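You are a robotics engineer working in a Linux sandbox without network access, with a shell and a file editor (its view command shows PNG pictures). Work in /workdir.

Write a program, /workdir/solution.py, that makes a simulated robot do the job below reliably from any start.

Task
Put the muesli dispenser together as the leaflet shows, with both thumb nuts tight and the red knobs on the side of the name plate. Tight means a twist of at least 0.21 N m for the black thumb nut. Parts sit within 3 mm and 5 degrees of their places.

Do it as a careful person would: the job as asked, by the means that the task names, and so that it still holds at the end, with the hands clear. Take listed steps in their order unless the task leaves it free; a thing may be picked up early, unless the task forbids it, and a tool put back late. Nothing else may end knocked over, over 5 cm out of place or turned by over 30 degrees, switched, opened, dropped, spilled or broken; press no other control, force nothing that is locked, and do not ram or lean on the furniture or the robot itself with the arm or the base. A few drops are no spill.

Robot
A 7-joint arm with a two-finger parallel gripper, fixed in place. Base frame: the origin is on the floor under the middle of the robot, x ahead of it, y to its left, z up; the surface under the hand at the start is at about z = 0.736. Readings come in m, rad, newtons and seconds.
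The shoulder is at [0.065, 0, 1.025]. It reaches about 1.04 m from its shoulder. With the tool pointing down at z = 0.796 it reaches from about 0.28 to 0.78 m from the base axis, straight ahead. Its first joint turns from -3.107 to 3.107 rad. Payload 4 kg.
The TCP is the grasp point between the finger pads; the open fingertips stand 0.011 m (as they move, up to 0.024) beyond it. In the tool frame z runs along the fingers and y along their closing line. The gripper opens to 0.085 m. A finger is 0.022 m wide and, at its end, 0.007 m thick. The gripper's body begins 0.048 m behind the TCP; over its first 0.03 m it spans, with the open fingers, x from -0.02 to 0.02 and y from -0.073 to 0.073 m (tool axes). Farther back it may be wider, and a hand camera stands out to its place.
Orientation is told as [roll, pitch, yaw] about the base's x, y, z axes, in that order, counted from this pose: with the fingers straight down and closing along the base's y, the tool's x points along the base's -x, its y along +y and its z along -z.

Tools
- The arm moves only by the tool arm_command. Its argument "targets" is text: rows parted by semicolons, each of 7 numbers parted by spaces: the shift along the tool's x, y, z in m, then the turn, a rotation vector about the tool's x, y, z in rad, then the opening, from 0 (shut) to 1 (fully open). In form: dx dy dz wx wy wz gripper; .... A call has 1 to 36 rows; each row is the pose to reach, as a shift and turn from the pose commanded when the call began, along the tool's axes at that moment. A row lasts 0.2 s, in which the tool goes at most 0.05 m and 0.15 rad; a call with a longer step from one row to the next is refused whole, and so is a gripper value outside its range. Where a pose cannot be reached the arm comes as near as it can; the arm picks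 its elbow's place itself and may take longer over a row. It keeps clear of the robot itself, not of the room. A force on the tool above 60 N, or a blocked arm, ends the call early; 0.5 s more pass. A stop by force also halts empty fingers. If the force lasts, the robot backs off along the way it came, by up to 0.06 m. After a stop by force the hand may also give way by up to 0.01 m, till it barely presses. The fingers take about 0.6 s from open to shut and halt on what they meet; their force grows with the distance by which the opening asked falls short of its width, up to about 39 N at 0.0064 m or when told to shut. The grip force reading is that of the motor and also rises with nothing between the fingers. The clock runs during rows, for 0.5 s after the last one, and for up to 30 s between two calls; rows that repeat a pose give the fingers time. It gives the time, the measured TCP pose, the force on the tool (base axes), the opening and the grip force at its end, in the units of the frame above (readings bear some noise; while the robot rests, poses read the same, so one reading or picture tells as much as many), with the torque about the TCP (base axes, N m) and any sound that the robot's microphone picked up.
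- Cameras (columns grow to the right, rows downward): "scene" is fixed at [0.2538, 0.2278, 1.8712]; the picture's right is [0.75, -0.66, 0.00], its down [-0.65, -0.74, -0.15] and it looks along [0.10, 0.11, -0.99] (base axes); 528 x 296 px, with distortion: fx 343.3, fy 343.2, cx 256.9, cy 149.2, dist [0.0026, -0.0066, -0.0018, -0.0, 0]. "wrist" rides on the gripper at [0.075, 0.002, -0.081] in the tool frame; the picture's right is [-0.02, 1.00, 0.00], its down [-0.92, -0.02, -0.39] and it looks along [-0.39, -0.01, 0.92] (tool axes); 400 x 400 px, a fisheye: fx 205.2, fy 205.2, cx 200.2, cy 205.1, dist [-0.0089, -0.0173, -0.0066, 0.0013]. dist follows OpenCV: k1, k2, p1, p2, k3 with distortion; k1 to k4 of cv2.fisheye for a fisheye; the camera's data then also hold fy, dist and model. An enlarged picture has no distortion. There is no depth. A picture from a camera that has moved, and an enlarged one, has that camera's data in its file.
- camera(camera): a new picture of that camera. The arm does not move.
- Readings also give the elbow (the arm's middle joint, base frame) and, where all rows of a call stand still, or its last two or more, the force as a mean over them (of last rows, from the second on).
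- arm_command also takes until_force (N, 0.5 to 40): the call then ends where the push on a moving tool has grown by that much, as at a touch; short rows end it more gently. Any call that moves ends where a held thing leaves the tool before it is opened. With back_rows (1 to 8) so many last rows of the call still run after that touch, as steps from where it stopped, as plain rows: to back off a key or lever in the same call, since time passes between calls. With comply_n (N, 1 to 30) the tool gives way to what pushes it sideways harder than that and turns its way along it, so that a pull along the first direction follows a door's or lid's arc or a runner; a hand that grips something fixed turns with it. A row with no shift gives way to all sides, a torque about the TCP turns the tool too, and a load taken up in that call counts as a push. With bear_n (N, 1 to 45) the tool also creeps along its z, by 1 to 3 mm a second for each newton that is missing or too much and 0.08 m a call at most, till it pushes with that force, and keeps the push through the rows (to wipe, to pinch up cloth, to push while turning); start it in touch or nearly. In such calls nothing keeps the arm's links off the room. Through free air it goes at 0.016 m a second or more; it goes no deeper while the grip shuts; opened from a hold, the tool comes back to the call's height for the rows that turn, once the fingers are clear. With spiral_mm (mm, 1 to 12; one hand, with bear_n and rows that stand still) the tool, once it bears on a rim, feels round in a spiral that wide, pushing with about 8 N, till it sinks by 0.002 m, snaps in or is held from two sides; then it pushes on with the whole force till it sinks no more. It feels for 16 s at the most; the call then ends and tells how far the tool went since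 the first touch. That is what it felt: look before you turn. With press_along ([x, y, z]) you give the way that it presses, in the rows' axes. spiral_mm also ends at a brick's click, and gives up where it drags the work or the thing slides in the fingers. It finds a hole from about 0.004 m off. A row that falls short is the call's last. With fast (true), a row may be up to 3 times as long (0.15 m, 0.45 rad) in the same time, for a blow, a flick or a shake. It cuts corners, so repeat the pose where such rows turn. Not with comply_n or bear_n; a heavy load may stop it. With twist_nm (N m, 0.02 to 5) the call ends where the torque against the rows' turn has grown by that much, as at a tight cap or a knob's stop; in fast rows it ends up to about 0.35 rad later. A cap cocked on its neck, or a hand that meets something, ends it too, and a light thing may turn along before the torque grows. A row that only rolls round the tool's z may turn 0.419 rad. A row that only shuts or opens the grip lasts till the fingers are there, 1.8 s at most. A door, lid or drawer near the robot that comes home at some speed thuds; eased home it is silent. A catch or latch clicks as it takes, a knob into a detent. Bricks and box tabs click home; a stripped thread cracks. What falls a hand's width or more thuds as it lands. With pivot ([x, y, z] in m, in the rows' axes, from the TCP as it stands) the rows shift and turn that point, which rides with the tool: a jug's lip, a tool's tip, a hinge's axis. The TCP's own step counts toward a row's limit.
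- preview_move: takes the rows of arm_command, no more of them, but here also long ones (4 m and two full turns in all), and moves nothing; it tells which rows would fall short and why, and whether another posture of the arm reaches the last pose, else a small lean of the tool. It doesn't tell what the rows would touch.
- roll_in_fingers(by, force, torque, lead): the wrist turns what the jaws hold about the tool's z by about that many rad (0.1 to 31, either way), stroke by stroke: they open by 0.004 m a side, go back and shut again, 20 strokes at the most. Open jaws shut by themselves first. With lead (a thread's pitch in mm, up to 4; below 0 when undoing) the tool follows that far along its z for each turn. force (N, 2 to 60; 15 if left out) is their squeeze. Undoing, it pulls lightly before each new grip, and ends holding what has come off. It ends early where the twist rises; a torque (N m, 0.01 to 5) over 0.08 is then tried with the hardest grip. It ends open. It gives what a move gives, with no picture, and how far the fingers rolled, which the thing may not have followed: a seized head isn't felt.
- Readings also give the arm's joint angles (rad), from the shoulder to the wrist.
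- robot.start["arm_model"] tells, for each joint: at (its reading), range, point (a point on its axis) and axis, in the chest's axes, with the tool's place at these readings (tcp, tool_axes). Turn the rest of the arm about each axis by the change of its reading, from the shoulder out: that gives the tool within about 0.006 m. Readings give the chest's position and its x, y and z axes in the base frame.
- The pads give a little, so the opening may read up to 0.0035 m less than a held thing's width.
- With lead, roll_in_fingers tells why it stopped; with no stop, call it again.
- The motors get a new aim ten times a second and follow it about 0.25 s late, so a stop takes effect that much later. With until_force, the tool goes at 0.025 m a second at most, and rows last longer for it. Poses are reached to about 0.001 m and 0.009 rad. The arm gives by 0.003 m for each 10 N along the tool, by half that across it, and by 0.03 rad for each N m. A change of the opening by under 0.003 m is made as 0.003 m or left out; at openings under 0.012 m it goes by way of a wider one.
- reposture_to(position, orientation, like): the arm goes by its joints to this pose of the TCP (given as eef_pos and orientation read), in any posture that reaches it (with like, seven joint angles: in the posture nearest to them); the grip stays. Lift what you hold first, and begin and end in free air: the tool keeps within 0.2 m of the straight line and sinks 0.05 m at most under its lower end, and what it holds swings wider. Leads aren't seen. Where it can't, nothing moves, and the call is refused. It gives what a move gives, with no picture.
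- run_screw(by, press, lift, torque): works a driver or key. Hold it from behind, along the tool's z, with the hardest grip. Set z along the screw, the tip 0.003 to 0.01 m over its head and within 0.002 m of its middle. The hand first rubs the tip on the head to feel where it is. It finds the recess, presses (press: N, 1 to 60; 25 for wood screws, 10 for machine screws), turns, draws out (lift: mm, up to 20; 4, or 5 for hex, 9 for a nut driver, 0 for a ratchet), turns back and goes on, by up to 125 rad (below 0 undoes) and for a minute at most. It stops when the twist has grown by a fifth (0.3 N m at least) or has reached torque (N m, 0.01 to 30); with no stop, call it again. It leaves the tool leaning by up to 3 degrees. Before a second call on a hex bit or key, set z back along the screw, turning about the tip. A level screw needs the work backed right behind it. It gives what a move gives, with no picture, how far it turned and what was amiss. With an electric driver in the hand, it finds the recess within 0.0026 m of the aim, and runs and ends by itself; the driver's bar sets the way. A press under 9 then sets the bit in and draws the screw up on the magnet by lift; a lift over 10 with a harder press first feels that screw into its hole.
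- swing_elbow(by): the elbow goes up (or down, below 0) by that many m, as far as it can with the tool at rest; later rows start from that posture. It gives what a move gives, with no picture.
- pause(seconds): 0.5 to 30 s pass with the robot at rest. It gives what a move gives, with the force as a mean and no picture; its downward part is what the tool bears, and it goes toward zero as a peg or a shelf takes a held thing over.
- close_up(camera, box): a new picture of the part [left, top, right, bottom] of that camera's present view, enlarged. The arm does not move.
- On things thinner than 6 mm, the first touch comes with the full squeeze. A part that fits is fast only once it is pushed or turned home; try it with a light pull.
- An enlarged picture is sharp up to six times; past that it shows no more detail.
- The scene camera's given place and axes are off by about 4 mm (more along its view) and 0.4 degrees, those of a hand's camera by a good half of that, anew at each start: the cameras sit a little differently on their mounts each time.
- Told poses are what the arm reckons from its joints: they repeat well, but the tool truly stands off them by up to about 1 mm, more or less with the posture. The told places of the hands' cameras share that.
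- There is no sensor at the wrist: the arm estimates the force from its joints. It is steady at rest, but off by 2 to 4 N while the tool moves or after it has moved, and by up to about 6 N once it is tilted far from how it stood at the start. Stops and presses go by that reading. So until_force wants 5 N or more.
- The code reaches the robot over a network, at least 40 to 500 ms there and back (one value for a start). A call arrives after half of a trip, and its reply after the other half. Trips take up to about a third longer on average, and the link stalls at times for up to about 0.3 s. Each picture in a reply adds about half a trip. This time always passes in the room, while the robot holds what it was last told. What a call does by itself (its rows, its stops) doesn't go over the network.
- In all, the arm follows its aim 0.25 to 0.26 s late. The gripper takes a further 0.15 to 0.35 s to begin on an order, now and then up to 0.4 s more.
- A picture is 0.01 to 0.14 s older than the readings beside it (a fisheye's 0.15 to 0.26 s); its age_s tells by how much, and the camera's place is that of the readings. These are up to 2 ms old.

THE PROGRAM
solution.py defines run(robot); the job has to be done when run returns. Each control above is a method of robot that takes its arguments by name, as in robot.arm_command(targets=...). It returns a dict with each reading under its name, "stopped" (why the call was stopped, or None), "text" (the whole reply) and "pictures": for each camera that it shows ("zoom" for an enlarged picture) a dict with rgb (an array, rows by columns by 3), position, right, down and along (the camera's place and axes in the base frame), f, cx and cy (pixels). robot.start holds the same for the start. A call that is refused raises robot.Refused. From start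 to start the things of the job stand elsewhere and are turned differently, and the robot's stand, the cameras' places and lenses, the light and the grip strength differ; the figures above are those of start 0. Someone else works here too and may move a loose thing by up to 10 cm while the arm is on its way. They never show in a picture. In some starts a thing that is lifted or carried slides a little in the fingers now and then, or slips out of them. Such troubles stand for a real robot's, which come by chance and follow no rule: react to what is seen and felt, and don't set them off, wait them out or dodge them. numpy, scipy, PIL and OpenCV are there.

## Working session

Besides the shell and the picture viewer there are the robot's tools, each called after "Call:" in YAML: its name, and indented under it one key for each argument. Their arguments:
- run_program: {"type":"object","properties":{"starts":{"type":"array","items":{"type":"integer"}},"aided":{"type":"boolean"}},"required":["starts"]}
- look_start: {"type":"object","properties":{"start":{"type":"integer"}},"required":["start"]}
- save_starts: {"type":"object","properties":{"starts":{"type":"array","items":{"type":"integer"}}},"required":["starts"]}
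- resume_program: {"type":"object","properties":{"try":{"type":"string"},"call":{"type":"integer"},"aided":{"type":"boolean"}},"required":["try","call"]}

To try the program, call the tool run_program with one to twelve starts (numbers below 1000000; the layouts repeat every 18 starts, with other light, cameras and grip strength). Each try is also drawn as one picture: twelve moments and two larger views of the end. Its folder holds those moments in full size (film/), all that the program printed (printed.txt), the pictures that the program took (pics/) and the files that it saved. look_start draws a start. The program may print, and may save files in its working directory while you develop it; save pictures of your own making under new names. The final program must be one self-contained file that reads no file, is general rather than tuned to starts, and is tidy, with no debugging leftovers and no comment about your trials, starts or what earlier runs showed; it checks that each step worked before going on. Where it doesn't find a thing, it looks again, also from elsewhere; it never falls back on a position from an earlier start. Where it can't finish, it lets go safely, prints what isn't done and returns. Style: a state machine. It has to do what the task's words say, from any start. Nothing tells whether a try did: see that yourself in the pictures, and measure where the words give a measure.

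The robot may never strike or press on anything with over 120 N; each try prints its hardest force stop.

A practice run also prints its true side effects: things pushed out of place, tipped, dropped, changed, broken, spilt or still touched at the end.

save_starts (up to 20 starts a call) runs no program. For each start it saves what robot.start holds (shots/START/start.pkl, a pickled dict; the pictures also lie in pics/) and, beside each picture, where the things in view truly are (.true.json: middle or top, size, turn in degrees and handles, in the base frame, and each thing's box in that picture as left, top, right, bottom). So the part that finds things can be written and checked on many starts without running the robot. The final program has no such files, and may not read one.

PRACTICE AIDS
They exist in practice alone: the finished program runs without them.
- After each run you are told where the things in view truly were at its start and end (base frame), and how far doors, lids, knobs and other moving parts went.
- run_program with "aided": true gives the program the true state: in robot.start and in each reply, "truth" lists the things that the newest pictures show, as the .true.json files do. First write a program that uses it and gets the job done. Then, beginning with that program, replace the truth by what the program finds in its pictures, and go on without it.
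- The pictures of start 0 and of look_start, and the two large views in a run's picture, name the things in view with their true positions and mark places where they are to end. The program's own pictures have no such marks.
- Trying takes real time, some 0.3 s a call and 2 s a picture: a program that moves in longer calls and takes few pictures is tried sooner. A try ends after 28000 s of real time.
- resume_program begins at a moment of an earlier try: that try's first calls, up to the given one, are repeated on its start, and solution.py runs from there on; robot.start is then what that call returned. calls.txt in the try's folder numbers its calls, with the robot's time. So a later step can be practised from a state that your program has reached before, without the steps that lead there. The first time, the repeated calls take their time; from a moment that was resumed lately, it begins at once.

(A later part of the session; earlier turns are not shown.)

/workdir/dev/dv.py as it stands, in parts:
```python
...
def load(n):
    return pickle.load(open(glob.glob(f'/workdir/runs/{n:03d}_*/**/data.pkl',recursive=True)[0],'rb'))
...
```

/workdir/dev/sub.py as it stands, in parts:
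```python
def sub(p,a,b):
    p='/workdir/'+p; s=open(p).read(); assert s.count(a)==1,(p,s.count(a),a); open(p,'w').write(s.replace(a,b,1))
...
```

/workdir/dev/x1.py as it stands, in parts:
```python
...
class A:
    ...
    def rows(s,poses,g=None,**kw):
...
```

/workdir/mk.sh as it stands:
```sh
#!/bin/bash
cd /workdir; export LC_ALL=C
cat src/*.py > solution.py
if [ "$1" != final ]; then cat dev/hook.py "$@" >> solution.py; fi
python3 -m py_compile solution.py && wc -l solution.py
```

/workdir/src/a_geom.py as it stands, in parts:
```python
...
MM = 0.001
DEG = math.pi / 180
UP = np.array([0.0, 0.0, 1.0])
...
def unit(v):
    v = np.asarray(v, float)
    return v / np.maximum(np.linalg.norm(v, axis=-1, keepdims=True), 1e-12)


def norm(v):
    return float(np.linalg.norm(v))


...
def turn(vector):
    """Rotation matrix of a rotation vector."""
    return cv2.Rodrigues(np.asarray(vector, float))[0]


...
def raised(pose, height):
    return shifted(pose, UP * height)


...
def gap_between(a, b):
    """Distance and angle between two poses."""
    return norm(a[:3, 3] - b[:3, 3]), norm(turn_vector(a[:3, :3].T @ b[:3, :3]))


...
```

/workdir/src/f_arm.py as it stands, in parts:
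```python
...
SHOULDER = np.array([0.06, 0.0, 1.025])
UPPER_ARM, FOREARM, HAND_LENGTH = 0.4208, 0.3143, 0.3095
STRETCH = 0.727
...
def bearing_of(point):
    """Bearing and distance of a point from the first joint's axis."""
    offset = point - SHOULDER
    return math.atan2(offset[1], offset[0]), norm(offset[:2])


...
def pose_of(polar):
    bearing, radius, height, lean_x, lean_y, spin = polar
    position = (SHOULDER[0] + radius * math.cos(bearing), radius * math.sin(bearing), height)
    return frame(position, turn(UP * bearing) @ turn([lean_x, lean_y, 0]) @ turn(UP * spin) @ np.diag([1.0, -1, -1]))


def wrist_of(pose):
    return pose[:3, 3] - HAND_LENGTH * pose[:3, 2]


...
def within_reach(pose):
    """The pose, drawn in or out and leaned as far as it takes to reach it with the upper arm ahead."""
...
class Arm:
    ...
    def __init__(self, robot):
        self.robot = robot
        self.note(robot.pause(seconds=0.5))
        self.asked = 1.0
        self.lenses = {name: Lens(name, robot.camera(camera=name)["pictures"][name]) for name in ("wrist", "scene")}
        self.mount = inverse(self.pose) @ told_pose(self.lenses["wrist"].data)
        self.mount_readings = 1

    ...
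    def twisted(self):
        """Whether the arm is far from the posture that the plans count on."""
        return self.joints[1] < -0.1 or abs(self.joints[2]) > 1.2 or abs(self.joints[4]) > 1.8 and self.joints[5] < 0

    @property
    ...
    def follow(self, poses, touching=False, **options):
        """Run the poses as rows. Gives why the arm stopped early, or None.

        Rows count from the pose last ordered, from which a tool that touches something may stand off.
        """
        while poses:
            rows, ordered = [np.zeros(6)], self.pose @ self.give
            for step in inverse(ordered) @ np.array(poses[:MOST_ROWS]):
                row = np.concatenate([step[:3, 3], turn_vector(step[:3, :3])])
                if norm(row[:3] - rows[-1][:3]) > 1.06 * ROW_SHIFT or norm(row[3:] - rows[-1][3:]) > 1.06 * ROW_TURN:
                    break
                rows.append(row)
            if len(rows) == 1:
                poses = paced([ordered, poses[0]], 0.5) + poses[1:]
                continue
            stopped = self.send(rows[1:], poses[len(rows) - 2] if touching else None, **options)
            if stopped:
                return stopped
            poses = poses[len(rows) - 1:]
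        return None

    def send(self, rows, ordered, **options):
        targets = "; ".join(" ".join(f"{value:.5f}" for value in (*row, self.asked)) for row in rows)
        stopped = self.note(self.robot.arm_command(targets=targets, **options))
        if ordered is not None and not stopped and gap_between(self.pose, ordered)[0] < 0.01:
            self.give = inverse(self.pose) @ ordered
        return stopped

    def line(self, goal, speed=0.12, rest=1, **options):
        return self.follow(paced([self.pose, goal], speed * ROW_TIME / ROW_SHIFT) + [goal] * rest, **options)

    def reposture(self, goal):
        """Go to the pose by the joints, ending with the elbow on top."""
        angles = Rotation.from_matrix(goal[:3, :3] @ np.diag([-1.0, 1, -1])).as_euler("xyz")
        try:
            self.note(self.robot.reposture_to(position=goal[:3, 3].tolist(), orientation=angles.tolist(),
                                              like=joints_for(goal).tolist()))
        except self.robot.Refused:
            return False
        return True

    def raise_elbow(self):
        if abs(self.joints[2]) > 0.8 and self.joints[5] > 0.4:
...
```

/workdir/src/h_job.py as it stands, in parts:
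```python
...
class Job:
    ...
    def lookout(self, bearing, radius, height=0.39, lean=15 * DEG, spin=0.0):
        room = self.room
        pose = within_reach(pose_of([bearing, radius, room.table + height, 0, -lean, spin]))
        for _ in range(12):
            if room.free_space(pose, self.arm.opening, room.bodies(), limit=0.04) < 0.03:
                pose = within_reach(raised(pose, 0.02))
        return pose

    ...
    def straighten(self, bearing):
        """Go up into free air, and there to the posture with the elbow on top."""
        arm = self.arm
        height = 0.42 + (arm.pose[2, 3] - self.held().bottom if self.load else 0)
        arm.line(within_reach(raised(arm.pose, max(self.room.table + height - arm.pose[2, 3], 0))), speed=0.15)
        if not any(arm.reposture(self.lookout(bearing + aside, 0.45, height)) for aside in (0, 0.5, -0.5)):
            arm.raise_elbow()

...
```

Call:
run_program:
  starts: [0,5]
  aided: true

```text
start 0: the program ran to its end; ended at 32 s after 11 calls; force stops 0; side effects: none; picture: runs/021_start0/film.png
truly, at the start (base frame, m): muesli dispenser base middle [0.434, 0.416, 0.81], turned -33.0 degrees; crumb pan middle [0.097, 0.465, 0.745], turned -49.0 degrees; wire grate middle [0.521, 0.098, 0.752], turned -58.0 degrees; dispenser deck middle [0.334, 0.282, 0.741], turned 160.0 degrees; portion chute middle [0.324, 0.624, 0.781], turned -127.0 degrees; paddle wheel middle [0.055, 0.697, 0.754], turned -166.0 degrees; muesli hopper middle [0.216, 0.684, 0.804], turned -48.0 degrees; muesli hopper lid middle [0.201, 0.55, 0.754], turned -2.0 degrees; portion chute middle [0.683, 0.059, 0.781], turned -175.0 degrees; paddle wheel middle [0.56, 0.211, 0.754], turned -144.0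 degrees; muesli hopper middle [0.8, 0.356, 0.804], turned 71.0 degrees; muesli hopper lid middle [0.727, 0.189, 0.754], turned 24.0 degrees; black thumb nut middle [0.154, 0.764, 0.744], turned 10.0 degrees; black thumb nut middle [0.446, 0.047, 0.744], turned -69.0 degrees
truly, at the end (base frame, m): muesli dispenser base middle [0.434, 0.416, 0.81], turned -33.0 degrees; crumb pan middle [0.097, 0.465, 0.745], turned -49.0 degrees; wire grate middle [0.521, 0.098, 0.752], turned -58.0 degrees; dispenser deck middle [0.334, 0.282, 0.741], turned 160.0 degrees; portion chute middle [0.324, 0.624, 0.781], turned -127.0 degrees; paddle wheel middle [0.055, 0.697, 0.754], turned -166.0 degrees; muesli hopper middle [0.216, 0.684, 0.804], turned -48.0 degrees; muesli hopper lid middle [0.201, 0.55, 0.754], turned -2.0 degrees; portion chute middle [0.683, 0.059, 0.781], turned -175.0 degrees; paddle wheel middle [0.56, 0.211, 0.754], turned -144.0 degrees; muesli hopper middle [0.8, 0.356, 0.804], turned 71.0 degrees; muesli hopper lid middle [0.727, 0.189, 0.754], turned 24.0 degrees; black thumb nut middle [0.154, 0.764, 0.744], turned 10.0 degrees; black thumb nut middle [0.446, 0.047, 0.744], turned -69.0 degrees
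fk err (0.001686528761366564, 0.0009342686522067314)
bearing 0.8596803641533836 [0.2538 0.2278 1.8712]
[0.833, 0.6, -0.037, 1.499, 0.009, 1.899, -0.016] [0.2393, 0.2083, 1.0111]
[0.864, 0.597, 0.01, 1.6, 0.002, 1.948, 2.806] [0.2102, 0.1742, 1.0222]

start 5: the program ran to its end; ended at 35 s after 11 calls; force stops 0; side effects: none; picture: runs/021_start5/film.png
truly, at the start (base frame, m): muesli dispenser base middle [0.512, 0.026, 0.809], turned -86.0 degrees; crumb pan middle [0.276, 0.331, 0.747], turned 105.0 degrees; wire grate middle [0.412, -0.406, 0.754], turned 95.0 degrees; dispenser deck middle [0.359, -0.002, 0.743], turned -79.0 degrees; portion chute middle [0.544, 0.361, 0.781], turned 154.0 degrees; paddle wheel middle [0.4, 0.402, 0.756], turned 168.0 degrees; muesli hopper middle [0.678, 0.421, 0.803], turned -132.0 degrees; muesli hopper lid middle [0.43, 0.265, 0.756], turned -78.0 degrees; portion chute middle [0.658, -0.053, 0.781], turned -176.0 degrees; paddle wheel middle [0.518, -0.382, 0.756], turned 0.0 degrees; muesli hopper middle [0.655, -0.364, 0.803], turned 16.0 degrees; muesli hopper lid middle [0.586, -0.227, 0.756], turned -71.0 degrees; black thumb nut middle [0.6, 0.182, 0.746], turned 9.0 degrees; black thumb nut middle [0.723, -0.223, 0.746], turned -176.0 degrees
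truly, at the end (base frame, m): muesli dispenser base middle [0.512, 0.026, 0.809], turned -86.0 degrees; crumb pan middle [0.276, 0.331, 0.747], turned 105.0 degrees; wire grate middle [0.412, -0.406, 0.754], turned 95.0 degrees; dispenser deck middle [0.359, -0.002, 0.743], turned -79.0 degrees; portion chute middle [0.544, 0.361, 0.781], turned 154.0 degrees; paddle wheel middle [0.4, 0.402, 0.756], turned 168.0 degrees; muesli hopper middle [0.678, 0.421, 0.803], turned -132.0 degrees; muesli hopper lid middle [0.43, 0.265, 0.756], turned -78.0 degrees; portion chute middle [0.658, -0.053, 0.781], turned -176.0 degrees; paddle wheel middle [0.518, -0.382, 0.756], turned 0.0 degrees; muesli hopper middle [0.655, -0.364, 0.803], turned 16.0 degrees; muesli hopper lid middle [0.586, -0.227, 0.756], turned -71.0 degrees; black thumb nut middle [0.6, 0.182, 0.746], turned 9.0 degrees; black thumb nut middle [0.723, -0.223, 0.746], turned -176.0 degrees
fk err (0.0020464187779239236, 0.0010282914251203406)
bearing 0.005736736131899607 [ 0.264  -0.0885  1.9246]
[0.005, 0.599, 0.002, 1.499, 0.003, 1.901, 0.002] [0.3347, 0.0015, 1.0115]
[-0.028, 0.604, -0.047, 1.597, 0.009, 1.953, 2.775] [0.29, 0.0013, 1.0222]
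```

```bash
cd /workdir && python3 -c "
import cv2,numpy as np
im=[cv2.imread(f'runs/021_start{s}/body{k}.png') for s in (0,5) for k in (0,1)]
cv2.imwrite('tmp/m.png',cv2.resize(np.vstack([np.hstack(im[:2]),np.hstack(im[2:])]),None,fx=1.3,fy=1.3))"
```

```text
(no output)
```

View /workdir/tmp/m.png

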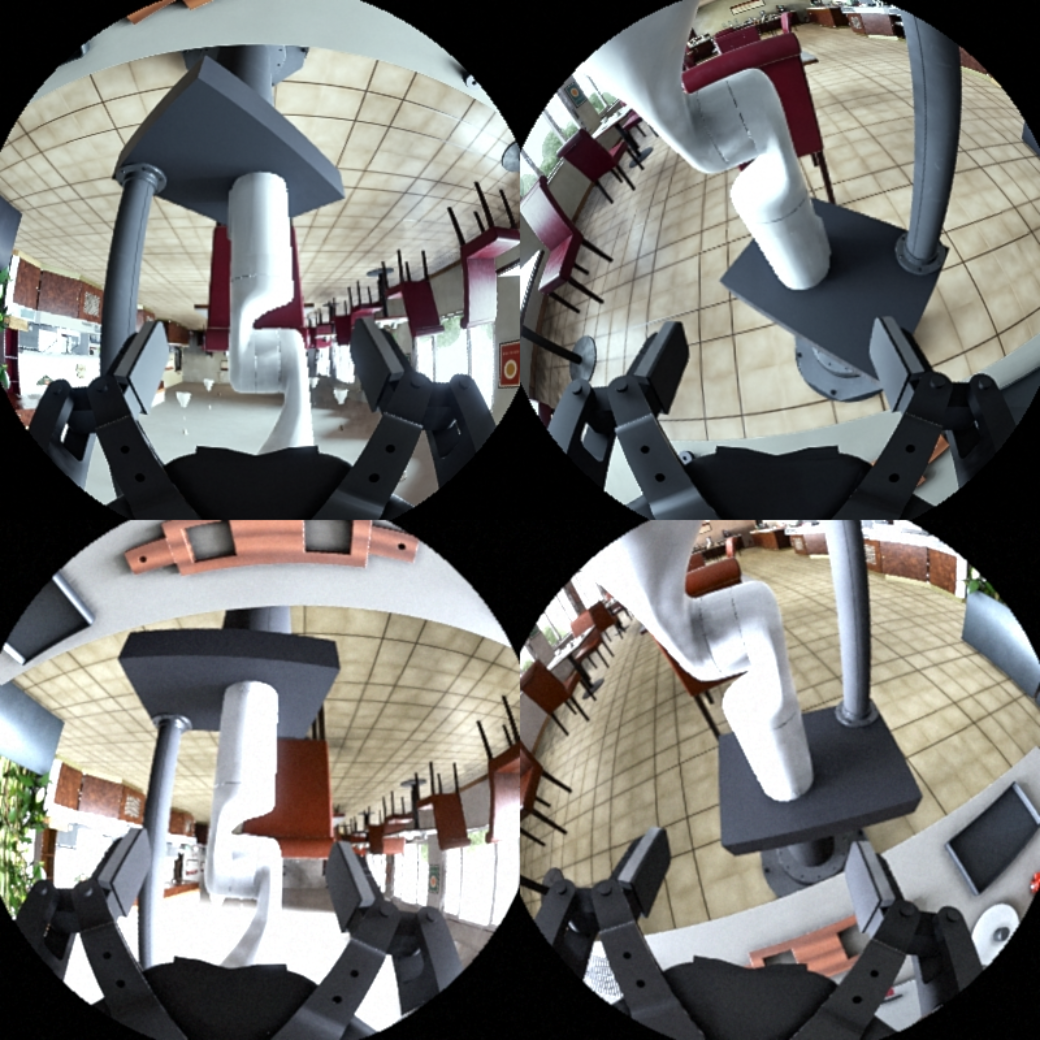

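```bash
cd /workdir && ls runs/021_start0/pics; python3 - <<'EOF'
import json,glob,cv2,numpy as np
for s,pix in ((0,[(141,178),(920-520,254)]),(5,[(171,722-520),(857-520,715-520)])):
    js=sorted(glob.glob(f'runs/021_start{s}/pics/*wrist.json'))[-2:]
    for j,p in zip(js,pix):
        d=json.load(open(j)); K=np.array([[d['f'],0,d['cx']],[0,d['fy'],d['cy']],[0,0,1]])
        u=cv2.fisheye.undistortPoints(np.array([[p]],float)/1.3,K,np.array(d['dist'],float))[0,0]
        r=u[0]*np.array(d['right'])+u[1]*np.array(d['down'])+np.array(d['along']); o=np.array(d['position'])
        print(s,(o+r*(0.745-o[2])/r[2]).round(3))
EOF
python3 - <<'EOF'
import json,glob,math
for s in range(18):
    f=glob.glob(f'/workdir/shots/{s}/pics/*scene.true.json')
    if not f: continue
    t=json.load(open(f[0])); t=t if isinstance(t,list) else t.get('things',t)
    b=[(math.degrees(math.atan2(x['centre'][1],x['centre'][0]-.06)),math.hypot(x['centre'][1],x['centre'][0]-.06)) for x in t]
    print(s,'bearings %.0f..%.0f'%(min(b)[0],max(b)[0]),'base %.0f'%b[0][0])
EOF
```

```text
000_scene.json
000_scene.png
000_wrist.json
000_wrist.png
002_wrist.json
002_wrist.png
003_scene.json
003_scene.png
008_wrist.json
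008_wrist.png
011_wrist.json
011_wrist.png
0 [-0.042  0.178  0.745]
0 [-0.055  0.167  0.745]
5 [-0.048  0.167  0.745]
5 [-0.041  0.168  0.745]
0 bearings 5..90 base 48
1 bearings -6..88 base 30
2 bearings -43..39 base 4
3 bearings -21..73 base 23
4 bearings -70..32 base -31
5 bearings -49..57 base 3
6 bearings -14..78 base 30
7 bearings -65..26 base -29
8 bearings -16..72 base 26
9 bearings -31..67 base 18
10 bearings -30..68 base 11
11 bearings -25..66 base 12
12 bearings -14..84 base 40
13 bearings -72..31 base -32
14 bearings -1..80 base 39
15 bearings 4..104 base 53
16 bearings 4..102 base 51
17 bearings -41..64 base 8
```

```bash
cd /workdir && cat src/a_geom.py > tmp/g.py && sed -n 1,90p src/f_arm.py >> tmp/g.py && cat >> tmp/g.py <<'EOF'
MAST=np.array([-0.047,0.17])
def elbow_at(w,sw):
    v=w-SHOULDER; s=norm(v); a=(s*s+UPPER_ARM**2-FOREARM**2)/(2*s); r=math.sqrt(max(UPPER_ARM**2-a*a,0)); n=v/s
    u=unit(UP-n*n[2]); l=np.cross(u,n)
    return SHOULDER+a*n+r*(math.cos(sw)*u+math.sin(sw)*l)
def q3_of(w,e):
    d=unit(e-SHOULDER); q1=math.atan2(d[1],d[0]); q2=math.acos(d[2]); R=turn(UP*q1)@turn([0,q2,0]); f=R.T@(w-e)
    return -math.atan2(f[1],f[0]),q1,q2
def dist(w,e):
    p=np.vstack([np.linspace(SHOULDER,e,30),np.linspace(e,w,30)]); return np.linalg.norm(p[:,:2]-MAST,axis=1).min()
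for name,tcp,lean,q3 in (('fail',(40.9,329.4,1178),0,.5),('fail',(23.6,379,1168),.1,1.1),('fail',(-38.4,335,1180),0,-1.4),('fail',(-8,410,1187),.26,-1.4),('fail',(-20.6,341,1183),0,-1.4),('fail',(-62,327.6,1167),0,-1.4),('fail',(-62,249,967),0,-1.4),('fail',(357,352.7,998),.4,1.0),('ok',(-6.4,343,1131),0,-.9),('ok',(-94.7,580.7,1130),.26,-.4)):
    t=np.array(tcp)*MM; b,r=bearing_of(t); P=pose_of([b,r,t[2],0,-lean,0]); w=wrist_of(P)
    sws=np.linspace(-2,2,800); k=np.argmin([abs(q3_of(w,elbow_at(w,s))[0]-q3) for s in sws]); e=elbow_at(w,sws[k])
    print(name,tcp,'swivel %.2f'%sws[k],'q3,q1,q2',np.round(q3_of(w,e),2),'elbow',e.round(3),'wrist',w.round(3),'dist %.3f'%dist(w,e),'canon %.3f'%dist(w,elbow_at(w,0)))
EOF
python3 tmp/g.py
```

```text
fail (40.9, 329.4, 1178) swivel 0.04 q3,q1,q2 [0.52 2.11 0.05] elbow [0.049 0.018 1.445] wrist [0.041 0.329 1.487] dist 0.092 canon 0.097
fail (23.6, 379, 1168) swivel 0.24 q3,q1,q2 [1.1  2.57 0.16] elbow [0.003 0.037 1.44 ] wrist [0.027 0.348 1.476] dist 0.060 canon 0.090
fail (-38.4, 335, 1180) swivel -0.43 q3,q1,q2 [-1.4   0.82  0.26] elbow [0.134 0.078 1.432] wrist [-0.038  0.335  1.49 ] dist 0.099 canon 0.055
fail (-8, 410, 1187) swivel -0.32 q3,q1,q2 [-1.4   0.6   0.19] elbow [0.126 0.045 1.438] wrist [0.005 0.332 1.486] dist 0.111 canon 0.078
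fail (-20.6, 341, 1183) swivel -0.45 q3,q1,q2 [-1.4   0.77  0.27] elbow [0.139 0.078 1.431] wrist [-0.021  0.341  1.493] dist 0.111 canon 0.065
fail (-62, 327.6, 1167) swivel -0.42 q3,q1,q2 [-1.4   0.87  0.26] elbow [0.128 0.081 1.432] wrist [-0.062  0.328  1.477] dist 0.085 canon 0.041
fail (-62, 249, 967) swivel -0.17 q3,q1,q2 [-1.4   0.74  0.13] elbow [0.1   0.037 1.442] wrist [-0.062  0.249  1.276] dist 0.036 canon 0.022
fail (357, 352.7, 998) swivel 0.28 q3,q1,q2 [1.   1.68 0.26] elbow [0.048 0.109 1.431] wrist [0.279 0.261 1.283] dist 0.113 canon 0.191
ok (-6.4, 343, 1131) swivel -0.15 q3,q1,q2 [-0.9   0.98  0.13] elbow [0.089 0.044 1.443] wrist [-0.006  0.343  1.44 ] dist 0.091 canon 0.073
ok (-94.7, 580.7, 1130) swivel -0.26 q3,q1,q2 [-0.4   1.64  0.54] elbow [0.045 0.216 1.386] wrist [-0.074  0.504  1.429] dist 0.095 canon 0.060
```

```bash
cd /workdir && sed -i '/^for name,tcp/,$d' tmp/g.py && cat >> tmp/g.py <<'EOF'
sws=np.linspace(-1.2,0,60)
for z in (1.06,1.2,1.35,1.44,1.5):
    row=[]
    for r in (0.28,0.32,0.36,0.4,0.45,0.5,0.55,0.6,0.65,0.7):
        best=0
        for b in range(70,125,2):
            w=np.array([0.06+r*math.cos(b*DEG),r*math.sin(b*DEG),z])
            if norm(w-SHOULDER)>STRETCH: break
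            es=[elbow_at(w,s) for s in sws]
            if any(abs(q3_of(w,e)[0])<1.3 and dist(w,e)>0.11 for e in es): best=b
        row.append(best)
    print(z,row)
EOF
python3 tmp/g.py
```

```text
1.06 [102, 124, 124, 124, 124, 124, 122, 116, 110, 102]
1.2 [102, 110, 122, 124, 124, 124, 120, 114, 108, 98]
1.35 [0, 96, 106, 116, 124, 124, 116, 108, 96, 0]
1.44 [0, 90, 102, 112, 122, 118, 110, 0, 0, 0]
1.5 [0, 92, 102, 110, 118, 112, 98, 0, 0, 0]
```

```bash
cd /workdir && cat dev/sub.py && cat > dev/e19.py <<'EOF'
from sub import *
sub('f_arm', '''            stopped = self.send(rows[1:], poses[len(rows) - 2] if touching else None, **options)
            if stopped:
                return stopped
            poses = poses[len(rows) - 1:]
''', '''            last, poses = poses[len(rows) - 2], poses[len(rows) - 1:]
            stopped = self.send(rows[1:], last if touching else None, **options)
            if stopped:
                return stopped
            distance, angle = gap_between(self.pose, last)
            if distance > 12 * MM or angle > 4 * DEG:
                self.blocked = True
                return "the arm fell short"
''')
sub('f_arm', '''        self.asked = 1.0
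''', '''        self.asked, self.blocked = 1.0, False
''')
sub('f_arm', '''        return self.joints[1] < -0.1 or abs(self.joints[2]) > 1.2 or abs(self.joints[4]) > 1.8 and self.joints[5] < 0
''', '''        _, rise, upper_roll, _, fore_roll, wrist, _ = self.joints
        return self.blocked or rise < -0.1 or not -1.2 < upper_roll < 0.9 or abs(fore_roll) > 1.8 and wrist < 0
''')
sub('f_arm', '''        except self.robot.Refused:
            return False
        return True
''', '''        except self.robot.Refused:
            return False
        self.blocked = False
        return True
''')
sub('h_job', '''        arm.line(within_reach(raised(arm.pose, max(self.room.table + height - arm.pose[2, 3], 0))), speed=0.15)
        if not any(''', '''        above = within_reach(raised(arm.pose, max(self.room.table + height - arm.pose[2, 3], 0)))
        if arm.line(above, speed=0.15):
            arm.reposture(above)
        if not any(''')
sub('h_job', '''        room = self.room
        pose = within_reach(pose_of([bearing, radius, room.table + height, 0, -lean, spin]))
''', '''        """A free pose to look down from. Far to the left, the robot's own mast is in the elbow's way."""
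        room, bearing = self.room, min(bearing, (60 + 80 * radius) * DEG)
        pose = within_reach(pose_of([bearing, radius, room.table + height, 0, -lean, spin]))
''')
EOF
cd dev && python3 e19.py && cd .. && ./mk.sh; python3 - <<'EOF'
import re,glob,collections
c=collections.Counter()
for f in sorted(glob.glob('/workdir/runs/020*/log.txt')+glob.glob('/workdir/runs/018*/log.txt')):
    last=None;out=[]
    for l in open(f):
        m=re.search(r'q3567 \[\s*(\S+)',l)
        if m: last=float(m.group(1))
        if l.startswith('== choose') and (last>=0.85 or last<-1.15): out.append((l.split('[')[1].split(']')[0],last))
    print(f.split('/')[-2],out)
EOF
grep -h ACCEPT runs/020*/log.txt runs/018*/log.txt | sort -k2,3 | awk '{print}' | cut -c1-70 | grep -E "grate|pan|deck"
```

```text
def sub(p,a,b):
    p='/workdir/'+p; s=open(p).read(); assert s.count(a)==1,(p,s.count(a),a); open(p,'w').write(s.replace(a,b,1))
def between(p,a,b,new):
    p='/workdir/'+p; s=open(p).read(); i=s.index(a); j=s.index(b,i+1) if b else len(s); open(p,'w').write(s[:i]+new+s[j:])
018_start131 []
018_start133 []
018_start135 [('right nut', 0.9)]
018_start136 [('deck', 1.0)]
018_start137 []
018_start138 [('right wheel', -1.3), ('right wheel', -1.4), ('right wheel', -1.4), ('right wheel', -1.4)]
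018_start139 []
018_start140 []
018_start141 []
018_start142 [('left chute', 0.9), ('right wheel', 1.1)]
018_start143 []
020_start162 [('pan', 1.1)]
020_start163 []
020_start164 []
020_start165 [('left chute', 1.1)]
020_start166 []
020_start168 []
020_start169 []
020_start170 []
020_start173 []
020_start174 []
020_start177 [('pan', -1.2), ('left chute', 1.0)]
020_start178 [('right nut', 0.9), ('left chute', 1.0)]Traceback (most recent call last):
  File "/workdir/dev/e19.py", line 2, in <module>
    sub('f_arm', '''            stopped = self.send(rows[1:], poses[len(rows) - 2] if touching else None, **options)
    ~~~^^^^^^^^^^^^^^^^^^^^^^^^^^^^^^^^^^^^^^^^^^^^^^^^^^^^^^^^^^^^^^^^^^^^^^^^^^^^^^^^^^^^^^^^^^^^^^^^^^^^^^^^^^^^^
                if stopped:
                ^^^^^^^^^^^
    ...<9 lines>...
                    return "the arm fell short"
                    ^^^^^^^^^^^^^^^^^^^^^^^^^^^
    ''')
    ^^^^
  File "/workdir/dev/sub.py", line 2, in sub
    p='/workdir/'+p; s=open(p).read(); assert s.count(a)==1,(p,s.count(a),a); open(p,'w').write(s.replace(a,b,1))
                       ~~~~^^^
FileNotFoundError: [Errno 2] No such file or directory: '/workdir/f_arm'
grep: runs/020*/log.txt: No such file or directory
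grep: runs/018*/log.txt: No such file or directory
```

```bash
cd /workdir && sed -i "s/sub('f_arm'/sub('src\/f_arm.py'/; s/sub('h_job'/sub('src\/h_job.py'/" dev/e19.py && (cd dev && python3 e19.py) && ./mk.sh; grep -H ACCEPT runs/020*/log.txt runs/018*/log.txt | grep -E "grate|pan|deck" | sort -k3,3 | cut -c6-100
```

```text
2404 solution.py
018_start131/log.txt:  ACCEPT deck [-0.2 -0.1 -0.2] askew 0.2
018_start133/log.txt:  ACCEPT deck [ 0.3 -0.5 -0.4] askew 0.1
018_start135/log.txt:  ACCEPT deck [ 0.5  0.1 -0.3] askew 0.1
018_start136/log.txt:  ACCEPT deck [ 0.4  0.2 -0.3] askew 0.2
018_start137/log.txt:  ACCEPT deck [-0.1  0.2 -0.2] askew 0.4
018_start138/log.txt:  ACCEPT deck [ 0.1  0.  -0.4] askew 0.2
018_start139/log.txt:  ACCEPT deck [-0.3  0.  -0.3] askew 0.2
018_start140/log.txt:  ACCEPT deck [-0.5  0.5 -0.3] askew 0.3
018_start141/log.txt:  ACCEPT deck [ 0.2  0.6 -0.2] askew 0.4
018_start142/log.txt:  ACCEPT deck [-0.5 -0.2 -0.3] askew 0.3
018_start143/log.txt:  ACCEPT deck [-0.2  0.1 -0.1] askew 0.3
020_start163/log.txt:  ACCEPT deck [ 0.7 -0.3 -0.2] askew 0.3
020_start164/log.txt:  ACCEPT deck [-0.   0.3 -0.3] askew 0.3
020_start165/log.txt:  ACCEPT deck [ 0.   0.5 -0.4] askew 0.1
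020_start166/log.txt:  ACCEPT deck [-0.5  0.1 -0.3] askew 0.3
020_start168/log.txt:  ACCEPT deck [ 0.1  0.3 -0.2] askew 0.1
020_start169/log.txt:  ACCEPT deck [-0.3 -0.4 -0.2] askew 0.2
020_start170/log.txt:  ACCEPT deck [-0.4  0.  -0.2] askew 0.3
020_start173/log.txt:  ACCEPT deck [-0.1  0.  -0.1] askew 0.2
020_start174/log.txt:  ACCEPT deck [-0.2  0.6 -0.2] askew 0.2
020_start177/log.txt:  ACCEPT deck [ 0.  -0.  -0.1] askew 0.1
020_start178/log.txt:  ACCEPT deck [ 0.1  0.1 -0.2] askew 0.2
018_start131/log.txt:  ACCEPT grate [0.6 0.4 0.1] askew 0.4
018_start133/log.txt:  ACCEPT grate [0.1 1.5 0.1] askew 0.2
018_start135/log.txt:  ACCEPT grate [ 0.3  0.1 -0.1] askew 0.0
018_start136/log.txt:  ACCEPT grate [ 0. -0. -0.] askew 0.4
018_start137/log.txt:  ACCEPT grate [-0.1  0.4 -0.1] askew 0.1
018_start138/log.txt:  ACCEPT grate [-0.1  0.2 -0.1] askew 0.2
018_start139/log.txt:  ACCEPT grate [-0.3 -0.7 -0.1] askew 0.5
018_start140/log.txt:  ACCEPT grate [-0.   0.5 -0. ] askew 0.2
018_start141/log.txt:  ACCEPT grate [ 0.4  0.3 -0.1] askew 0.2
018_start142/log.txt:  ACCEPT grate [ 0.4 -0.2 -0.1] askew 0.1
018_start143/log.txt:  ACCEPT grate [-0.2 -0.2 -0. ] askew 0.8
020_start163/log.txt:  ACCEPT grate [ 0.5 -0.2 -0.1] askew 0.2
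020_start164/log.txt:  ACCEPT grate [ 0.4  0.2 -0.2] askew 0.2
020_start165/log.txt:  ACCEPT grate [-0.   0.5 -0.1] askew 0.4
020_start166/log.txt:  ACCEPT grate [-0.1  0.2 -0.1] askew 0.1
020_start168/log.txt:  ACCEPT grate [-0.   0.6  0. ] askew 0.1
020_start169/log.txt:  ACCEPT grate [-0.2 -0.4  0.1] askew 0.1
020_start170/log.txt:  ACCEPT grate [ 0.3  0.9 -0. ] askew 0.1
020_start173/log.txt:  ACCEPT grate [ 1.8 -0.6  0.1] askew 0.2
020_start174/log.txt:  ACCEPT grate [ 0.3  0.8 -0. ] askew 0.2
020_start177/log.txt:  ACCEPT grate [ 0.  -0.1 -0.1] askew 0.0
020_start178/log.txt:  ACCEPT grate [-0.   0.7 -0.1] askew 0.1
018_start131/log.txt:  ACCEPT pan [0.7 0.2 0.2] askew 0.1
018_start133/log.txt:  ACCEPT pan [ 0.5 -0.1  0.4] askew 0.1
018_start135/log.txt:  ACCEPT pan [-0.2 -0.1  0.2] askew 0.1
018_start136/log.txt:  ACCEPT pan [-0.5  0.6  0.4] askew 0.0
018_start137/log.txt:  ACCEPT pan [ 0.  -1.6 -0.1] askew 0.4
018_start138/log.txt:  ACCEPT pan [0.  1.1 0.4] askew 0.1
018_start139/log.txt:  ACCEPT pan [-0.5  0.8  0.2] askew 0.5
018_start140/log.txt:  ACCEPT pan [-0.6  0.3  0.3] askew 0.2
018_start141/log.txt:  ACCEPT pan [0.1 0.7 0.1] askew 0.5
018_start142/log.txt:  ACCEPT pan [-0.1  0.3  0.3] askew 0.3
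018_start143/log.txt:  ACCEPT pan [0.5 1.  0.3] askew 0.2
020_start163/log.txt:  ACCEPT pan [-0.3  0.2  0.2] askew 0.2
020_start164/log.txt:  ACCEPT pan [-0.1  0.2  0.2] askew 0.2
020_start165/log.txt:  ACCEPT pan [-0.1 -0.8  0.2] askew 0.6
020_start166/log.txt:  ACCEPT pan [-0.2  0.2  0.1] askew 0.8
020_start168/log.txt:  ACCEPT pan [-0.3 -0.3  0.3] askew 0.3
020_start169/log.txt:  ACCEPT pan [-0.6  0.1  0.4] askew 0.5
020_start170/log.txt:  ACCEPT pan [0.4 0.9 0.2] askew 0.1
020_start173/log.txt:  ACCEPT pan [ 0.8 -0.7  0. ] askew 0.2
020_start174/log.txt:  ACCEPT pan [0.4 0.6 0.4] askew 0.6
020_start177/log.txt:  ACCEPT pan [0.5 0.3 0.3] askew 0.2
020_start178/log.txt:  ACCEPT pan [-0.1  0.2  0.4] askew 0.1
```

```bash
cd /workdir && cat src/c_parts.py src/c_parts2.py
```

```text
# ------------------------------------------------ the kit, in mm at full size

PLATE_TOP, POST_X, COLLAR_TOP, STUD_TOP = 13.3, 135.0, 130.7, 148.7
PLATE_HALF, RAIL_TOP = (155.0, 75.0), 21.0
PAN_SEAT, PAN_FLOOR, PAN_TOP = 14.0, 3.8, 18.0
TAB_X, TAB_TOP = 88.0, 32.0
DECK_TOP, WINDOW_X = 10.0, 58.0
NUT_TOP, NUT_FLATS = 16.0, 27.0
CHUTE_SHOULDER, CHUTE_AXLE, CHUTE_TOP = 28.0, 54.0, 90.0
WHEEL_AXLE = 18.3
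HOPPER_FLANGE, HOPPER_TOP = 10.0, 136.0
LID_BRIM, LID_TOP = 8.0, 36.0
ALONG_Y = frame(rotation=turn([-math.pi / 2, 0, 0]))
SIDES = (-1, 1)


def base_shape():
    """The name plate is on the side of -y."""
    shape = Shape(5)
    shape.block(*np.outer(PLATE_HALF, SIDES), (0, PLATE_TOP), rounding=1)
    shape.block((-70, 70), (-75.5, -62), (1, PLATE_TOP + 0.3), RED)
    for side in SIDES:
        shape.block((-79.7, 79.7), (side * 56.5, side * 59.6), (PLATE_TOP, RAIL_TOP), DARK)
        shape.block((side * 111.5, side * 114.6), (-39.8, 39.8), (PLATE_TOP, RAIL_TOP), DARK)
        post = frame((side * POST_X, 0, 0))
        shape.drum(9, (PLATE_TOP, COLLAR_TOP - 4), place=post)
        shape.drum(15, (COLLAR_TOP - 4, COLLAR_TOP), place=post, spacing=2)
        shape.drum(4, (COLLAR_TOP, STUD_TOP - 2), place=post, spacing=1.5)
        shape.drum(4, (STUD_TOP - 2, STUD_TOP), place=post, top_radius=3, spacing=2)
    return shape


def pan_shape():
    """The very rim mirrors the ground, so the pan is drawn a little smaller than it is."""
    shape = Shape(7, blur=2.0, glossy=True)
    for z, k in itertools.product((1.5, PAN_TOP - 1.5), (4, 12)):
        rim = np.roll(level(oblong(107.7, 52.7, 4.2), z), k, 0)
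        shape.edge(rim[:8], radius=1.5, spacing=3)
        shape.edge(rim[7:9], radius=1.5)
    section = [(109.2, 1.5), (108.7, 0.4), (107.7, 0), (107, 0), (107, 17.6), (107.7, 18), (108.7, 17.6), (109.2, 16.5)]
    rings = np.array([level(oblong(half, half - 55, half - 103.5), z) for half, z in section])
    shape.solid(np.vstack([level(oblong(108, 53, 4), z) for z in (0, PAN_FLOOR)]), DARK)
    for k in range(4):
        for run in (np.arange(4 * k, 4 * k + 4), np.arange(4 * k - 1, 4 * k + 1)):
            shape.solid(rings[:, run].reshape(-1, 3), DARK)
    return shape


def grate_shape():
    shape = Shape(3, blur=1.2)
    shape.solid(np.vstack([level(oblong(103.5, 48.5, 11), z) for z in (9.5, 11.5)]), PLAIN)
    shape.edge(level(oblong(102, 47.3, 11), 10.5), closed=True, radius=1.5, always=True)
    for side in SIDES:
        shape.block((side * (TAB_X - 1.5), side * (TAB_X + 1.5)), (-16, 16), (11, TAB_TOP - 0.6), rounding=0.7)
        for foot in SIDES:
            shape.drum(2.8, (0, 9), place=frame((side * 94.3, foot * 43.2, 0)), spacing=4)
        # The bars stand off centre, so each half is drawn for one of the two ways round.
        for x in np.arange(-93, 97, 9):
            shape.edge([(side * x, 0, 11), (side * x, side * 42, 11)], radius=1.0, always=True, spacing=42)
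    return shape


def deck_shape():
    shape = Shape(4)
    height = (0.2, DECK_TOP - 0.3)
    shape.block((-34.2, 34.2), (-37.8, 37.8), height, RED)
    for side in SIDES:
        shape.block((side * 81.8, side * 99.7), (-37.8, 37.8), height, RED)
        shape.block((side * 99.7, side * 152.9), (-17.9, 17.9), height, RED)
        for rim in SIDES:
            shape.block((side * 34.2, side * 81.8), (rim * 23.8, rim * 37.8), height, RED)
        shape.drum(4.45, (DECK_TOP - 2, DECK_TOP - 0.25), DARK, frame((side * POST_X, 0, 0)), 4.45, 1.5)
    return shape


def nut_shape():
    shape = Shape(1.5, blur=0.6)
    shape.drum(8, (0, 5), DARK)
    shape.prism(level(circle(14, 12), 5), level(circle(14, 12), NUT_TOP), DARK, upright((0, 0, 0), 15 * DEG))
    shape.edge(shape.corners[-12:], closed=True, always=True, spacing=2.4)
    for radius, z in ((7.9, 0), (4.2, 0), (4.2, NUT_TOP)):
        shape.edge(level(circle(radius), z), closed=True, always=True)
    return shape


def chute_shape():
    """The slots are in the walls at either end of y."""
    shape = Shape(2.5)
    floor = CHUTE_SHOULDER + 4
    shape.prism(level(oblong(20, 20), 0), level(oblong(23, 23), 16))
    shape.block((-23, 23), (-23, 23), (16, CHUTE_SHOULDER))
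    shape.block((-29, 29), (-29, 29), (CHUTE_SHOULDER, floor))
    cheek = [(4.5, floor), (25, floor), (25, CHUTE_TOP), (7.4, CHUTE_TOP), (4.5, CHUTE_TOP - 5)]
    for side in SIDES:
        shape.block((side * 25, side * 29), (-29, 29), (floor, CHUTE_TOP))
        shape.block((-4.5, 4.5), (side * 25, side * 29), (floor, CHUTE_AXLE - 4))
        for half in SIDES:
            shape.prism(*[np.array([(half * x, side * y, z) for x, z in cheek]) for y in (25, 29)])
    return shape


def wheel_shape():
    """About the middle of the paddles; the knob is on the side of -y."""
    shape = Shape(2.5)
    for k in range(3):
        shape.block((-20.5, 20.5), (-22, 22), (-1.55, 1.55), RED, frame(rotation=turn([0, k * math.pi / 3, 0])), 1.4)
    shape.drum(7, (-22, 22), RED, ALONG_Y)
    shape.drum(4, (-40, 34), PLAIN, ALONG_Y)
    shape.drum(14, (-43, -40), RED, ALONG_Y)
    shape.block((-4, 4), (-63.1, -42), (-14.1, 14.1), RED, rounding=3.6)
    return shape


def hopper_shape():
    shape = Shape(4, openings=((19.9, 0), (20.2, 13), (46, HOPPER_TOP)))
    shape.drum(23.6, (0, HOPPER_FLANGE), top_radius=24.4)
    shape.drum(31.1, (HOPPER_FLANGE, 14))
    shape.drum(26, (14, 51), top_radius=49.6)
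    shape.drum(50, (52, HOPPER_TOP - 0.3))
    shape.drum(50.35, (51.3, 54.2), DARK)
    shape.drum(50.35, (128.9, HOPPER_TOP - 0.35), DARK)
    for radius, z, spacing in ((19.8, 0, 1.5), (20.1, 13, 1.5), (47, HOPPER_TOP, 5)):
        shape.edge(level(circle(radius, 72), z), closed=True, always=True, spacing=spacing)
    return shape


def lid_shape():
    shape = Shape(3)
    shape.drum(43.5, (0, LID_BRIM), top_radius=46, spacing=6)
    shape.drum(52.1, (LID_BRIM, 11))
    shape.drum(51.5, (11, 15.5), top_radius=11.5)
    shape.drum(11.9, (15.5, LID_TOP - 2), DARK, spacing=1.5)
    shape.drum(11.9, (LID_TOP - 2, LID_TOP), DARK, top_radius=10, spacing=1.5)
    return shape


def leaflet_shape():
    """A board that leans back toward +y, taken as solid down to the table."""
    shape = Shape(12)
    profile = [(-104, 0), (-104, 4), (61, 287), (66, 284), (104, 0)]
    shape.solid(np.array([(x, y, z) for x in (-227, 227) for y, z in profile], float), WHITE)
    shape.edge([(-227, -104, 4), (227, -104, 4), (227, 61, 287), (-227, 61, 287)], closed=True, always=True)
    return shape


SHAPES = {"base": base_shape(), "pan": pan_shape(), "grate": grate_shape(), "deck": deck_shape(),
          "nut": nut_shape(), "chute": chute_shape(), "wheel": wheel_shape(), "hopper": hopper_shape(),
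          "lid": lid_shape(), "leaflet": leaflet_shape()}


# ------------------------------------------------------------ the hand's form

FULL_OPENING = 0.0853
HAND_SHAPES = {}


def fingertip(opening):
    """How far the fingertips stand beyond the TCP: the linkage carries them out as it shuts."""
    return math.sqrt(0.0575 ** 2 - (0.037 - (FULL_OPENING - opening) / 2) ** 2) - 0.033


def hand_shape(opening):
    """Fingers, linkage, body, wrist and the boxes of the cameras, about the TCP."""
    half, tip = opening / MM / 2, fingertip(opening) / MM
    swing = 0.8 * (1 - opening / FULL_OPENING)
    knuckle = np.array([30.6 + 31.5 * math.cos(swing) + 4.1 * math.sin(swing),
                        -83.5 + 31.5 * math.sin(swing) - 4.1 * math.cos(swing)])
    shape = Shape(7)

    def plate(outline, depth):
        for side in SIDES:
            shape.prism(*[np.array([(x, side * y, z) for y, z in outline]) for x in (-depth, depth)], HAND)

    plate([(half, tip), (half + 7.5, tip), (half + 7.5, tip - 37.5), (half, tip - 37.5)], 11)
    plate([(half + 7, tip - 5), (half + 13, tip - 7), (half + 14.5, tip - 38), (half + 7, tip - 38)], 7.5)
    plate([(half + 2, tip - 39), (half + 13, tip - 38), (half + 30, tip - 47), knuckle + (7, 0),
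           knuckle + (2, -7), (10, -85), (6, -75)], 19.5)
    shape.block((-31, 31), (-43, 43), (-112, -68), HAND, rounding=12)
    shape.block((-16, 16), (-20, 20), (-80, -57), HAND)
    shape.drum(38, (-140, -85), HAND, spacing=10)
    shape.drum(42, (-350, -140), HAND, spacing=20)
    shape.block((30, 92), (-47, 47), (-152, -118), HAND)
    shape.block((-66, -30), (-25, 25), (-113, -66), HAND)
    shape.block((-18, 18), (-23, 23), (-16, 16), HAND, frame((86, 0, -93), turn([0, -0.43, 0])))
    shape.block((30, 80), (-10, 10), (-115, -88), HAND)
    return shape


def hand_at(pose, opening):
    key = round(min(max(opening, 0), FULL_OPENING) / MM)
    if key not in HAND_SHAPES:
        HAND_SHAPES[key] = hand_shape(key * MM)
    return Body("hand", HAND_SHAPES[key], pose)



# ------------------------------------------------- how the parts are handled

X, Y = np.array([1.0, 0, 0]), np.array([0, 1.0, 0])


@dataclass
class Site:
    """A place on a part for the fingers, in mm. They may go on past the point by the room.

    Fingers that come on a slant (degrees) tip the part as they shut.
    """
    point: tuple
    closing: np.ndarray
    width: float
    room: float
    leans: tuple
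    cost: float = 0.0
    approach: tuple = (0, 0, -1)
    far_side_cost: float = 0.0
    margin: float = 9
    slants: tuple = (0,)


@dataclass
class Kind:
    """How a part is held and looked at, and the turns (degrees) after which it may also be left.

    It looks the same after each of `copies` turns about the axis; one that spins fits at any such turn.
    After the turns (degrees) and shifts (mm) that are called lookalikes it looks nearly the same.
    At least the share `plain` of its faces looks even. One that sags may tilt across the pads.
    """
    copies: int
    sights: tuple
    sites: tuple = ()
    rests: tuple = ()
    most_tilt: float = 180
    spins: bool = False
    axis: tuple = (0, 0, 1)
    lookalikes: tuple = ()
    plain: float = 0.0
    sags: bool = False

    def likenesses(self):
        turns = np.outer(np.arange(self.copies) * 2 * math.pi / self.copies, self.axis)
        return np.array([frame(rotation=turn(vector)) for vector in turns])


def leans(most, step=10):
    return tuple(range(-most, most + 1, step))


def all_round(point, closing, width, room, angles, cost, **more):
    """Sites for taking a part from the side or from below."""
    return [Site(point, closing, width, room, (0,), cost, turn(closing * angle * DEG) @ -UP, **more) for angle in angles]


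ROLLED = tuple((0, angle, 0) for angle in (60, -60, 90, 30, -30))
KINDS = {
    "base": Kind(1, ((0, 0, 30, 150),)),
    "leaflet": Kind(1, ()),
    "pan": Kind(2, ((0, 0, 0, 130), (90, 0, 0, 75), (-90, 0, 0, 75)), (
        Site((0, 53.6, 12), Y, 2.6, 6.2, leans(40)),
        Site((108.5, 0, 12), X, 2.6, 6.2, leans(40), 1.0)), most_tilt=65, plain=0.45),
    "grate": Kind(2, ((0, 0, 0, 130), (85, 0, 5, 70), (-85, 0, 5, 70)), (
        Site((TAB_X, 0, 24), X, 3, 10, leans(50, 5), margin=6),),
        most_tilt=65, lookalikes=tuple((0, 0, 0, x, 0, 0) for x in (-14, -9, -5, 5, 9, 14)), sags=True),
    "deck": Kind(2, ((0, 0, 0, 120), (POST_X - 5, 0, -10, 40), (5 - POST_X, 0, -10, 40)), (
        Site((0, 0, 6), X, 68.4, 4.3, leans(20)),
        Site((0, 0, 6), Y, 75.6, 4.3, leans(30), 0.6)), most_tilt=65, plain=0.35),
    "nut": Kind(12, ((0, 0, 0, 80), (0, 0, 4, 30)), (
        Site((0, 0, 10.5), X, NUT_FLATS, 8, leans(45, 5), margin=7),
        Site((0, 0, 10.5), X, NUT_FLATS, 8, leans(55, 11), 0.4, margin=3.5),
        Site((0, 0, 10.5), turn(UP * 15 * DEG) @ X, NUT_FLATS + 0.6, 8, leans(55, 11), 0.7, margin=3.5),
        Site((0, 0, 10.5), X, NUT_FLATS, 3.3, leans(45, 15), 0.2, UP),
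        Site((0, 0, NUT_TOP / 2), UP, NUT_TOP, 8, leans(45, 15), 1.0, Y),
        *all_round((0, 0, 10.5), X, NUT_FLATS, 7, (-90, 90), 0.2)), ((90, 0, 0), (180, 0, 0)), spins=True,
        lookalikes=((0, 0, 10), (0, 0, -10), (180, 0, 0)), plain=0.45),
    "chute": Kind(2, ((0, 0, 20, 110), (0, 0, 50, 60)), (
        Site((0, 0, 78), X, 58, 12, leans(60)),
        Site((0, 0, 78), Y, 58, 12, leans(60), 0.4),
        *all_round((0, 0, 55), X, 58, 3, range(75, 300, 15), 0.2),
        *all_round((0, 0, 48), Y, 58, 3, range(75, 300, 15), 0.4),
        *(site for z in (42, 76) for axis in (X, Y) for site in all_round((0, 0, z), axis, 58, 0, range(40, 330, 14), 0.9)),
        *all_round((0, 0, 55), X, 58, 0, (90, 270), 2.5, margin=14, slants=(-24, -12, 12, 24)),
        *all_round((0, 0, 45), Y, 58, 0, (90, 270), 2.5, margin=14, slants=(-24, -12, 12, 24)),
        Site((27, 0, 80), X, 3.9, 10, leans(45, 15), 1.2, margin=5)), ((90, 0, 0), (0, 90, 0), (180, 0, 0)),
        lookalikes=((0, 0, 90),), plain=0.3),
    "wheel": Kind(2, ((0, 0, 0, 110), (0, -10, 0, 60)), (
        Site((0, -55.5, 3), X, 8, 12, leans(50), far_side_cost=0.4),
        *all_round((0, 0, 0), Y, 44, -5.5, range(-90, 90, 15), 1.0),
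        *(Site((0, 0, 0), roll @ X, (41, 37)[k % 2], (8, 14)[k % 2], leans(45, 15), 1.5, roll @ -UP)
          for k, roll in enumerate(turn(Y * angle * DEG) for angle in range(0, 180, 30)))), ROLLED,
        most_tilt=95, spins=True, axis=(0, 1, 0), lookalikes=ROLLED, plain=0.1),
    "hopper": Kind(24, ((0, 0, 0, 130), (0, 0, 105, 75), (0, 0, 5, 50)), (
        Site((0, 48.5, 123), Y, 3, 13, leans(30)),
        Site((0, 48.5, 128), Y, 3, 10, leans(50, 5), 0.3),
        *all_round((0, 0, 11), Y, 62, 9, (-135, -120, -105, -90, 90, 105, 120, 135), 1.0)),
        ((90, 0, 0), (62.4, 0, 0), (180, 0, 0)), spins=True, plain=0.7, sags=True),
    "lid": Kind(24, ((0, 0, -40, 130), (0, 0, 5, 62)), (
        Site((0, 0, 27), Y, 23.8, 9.5, leans(50, 5)),
        Site((0, 38, 6), UP, 12.5, 8, leans(20), 1.5, -Y, margin=6, slants=(0, -25, 25))),
        ((149, 0, 0), (180, 0, 0), (28, 0, 0)), spins=True, plain=0.75),
}


def misfit(kind, pose, target):
    """Distance and angle between two poses of a part, leaving out turns that make no difference."""
    kind = KINDS[kind]
    if kind.spins:
        return gap_between(pose, target)[0], norm(shortest_turn(pose[:3, :3] @ kind.axis, target[:3, :3] @ kind.axis))
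    return min((gap_between(like, target) for like in pose @ kind.likenesses()), key=lambda gap: gap[1])


@dataclass
class Step:
    """A part goes to the seat (mm) on a support. It enters that far above, with that much play.

    Where the fingers have no room at the seat, they let go that much short of it.
    """
    name: str
    kind: str
    support: str
    seat: tuple
    entry: float
    play: float
    short: float = 0.0


# The pan goes in corner first and slides up to the rails there: shifts in mm, tilts in degrees.
CORNER_FIRST = ((3, 3, 19, 3.1, -1.6), (3, 3, 10.2, 3.1, -1.6), (-1, -1, 10.2, 3.1, -1.6), (-1, -1, 4.5, 0, 0))
# The ways in which the pan can stay up on the rails: lift in mm, tilts in degrees.
ON_RAILS = ((3.4, 3.8, 0), (3.4, -3.8, 0), (3.4, 0, 1.9), (3.4, 0, -1.9), (7, 0, 0))
# A wheel may go into its slots turned about its axle, where that helps the arm to reach.
WHEEL_TURNS = (0, 4, -4, 15, -15, 30, -30)
THREAD_PITCH, THREAD_TURN = 1.25, 37.0


def leaflet_steps():
    pair = (("left", -1), ("right", 1))
    steps = [Step("pan", "pan", "base", (0, 0, PAN_SEAT), 14, 2, 3.5),
             Step("grate", "grate", "pan", (0, 0, PAN_FLOOR), PAN_TOP - PAN_FLOOR, 2),
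             Step("deck", "deck", "base", (0, 0, COLLAR_TOP), STUD_TOP - COLLAR_TOP, 1)]
    steps += [Step(f"{side} nut", "nut", "base", (x * POST_X, 0, COLLAR_TOP + DECK_TOP),
                   STUD_TOP - COLLAR_TOP - DECK_TOP, 1) for side, x in pair]
    steps += [Step(f"{side} chute", "chute", "deck", (x * WINDOW_X, 0, DECK_TOP - CHUTE_SHOULDER),
                   CHUTE_SHOULDER, 1.5) for side, x in pair]
    steps += [Step(f"{side} wheel", "wheel", f"{side} chute", (0, 0, CHUTE_AXLE),
                   CHUTE_TOP - CHUTE_AXLE + WHEEL_AXLE, 1.5) for side, _ in pair]
    steps += [Step(f"{side} hopper", "hopper", f"{side} chute", (0, 0, CHUTE_TOP - HOPPER_FLANGE),
                   HOPPER_FLANGE, 1.4) for side, _ in pair]
    steps += [Step(f"{side} lid", "lid", f"{side} hopper", (0, 0, HOPPER_TOP - LID_BRIM),
                   LID_BRIM, 2) for side, _ in pair]
    return steps
```

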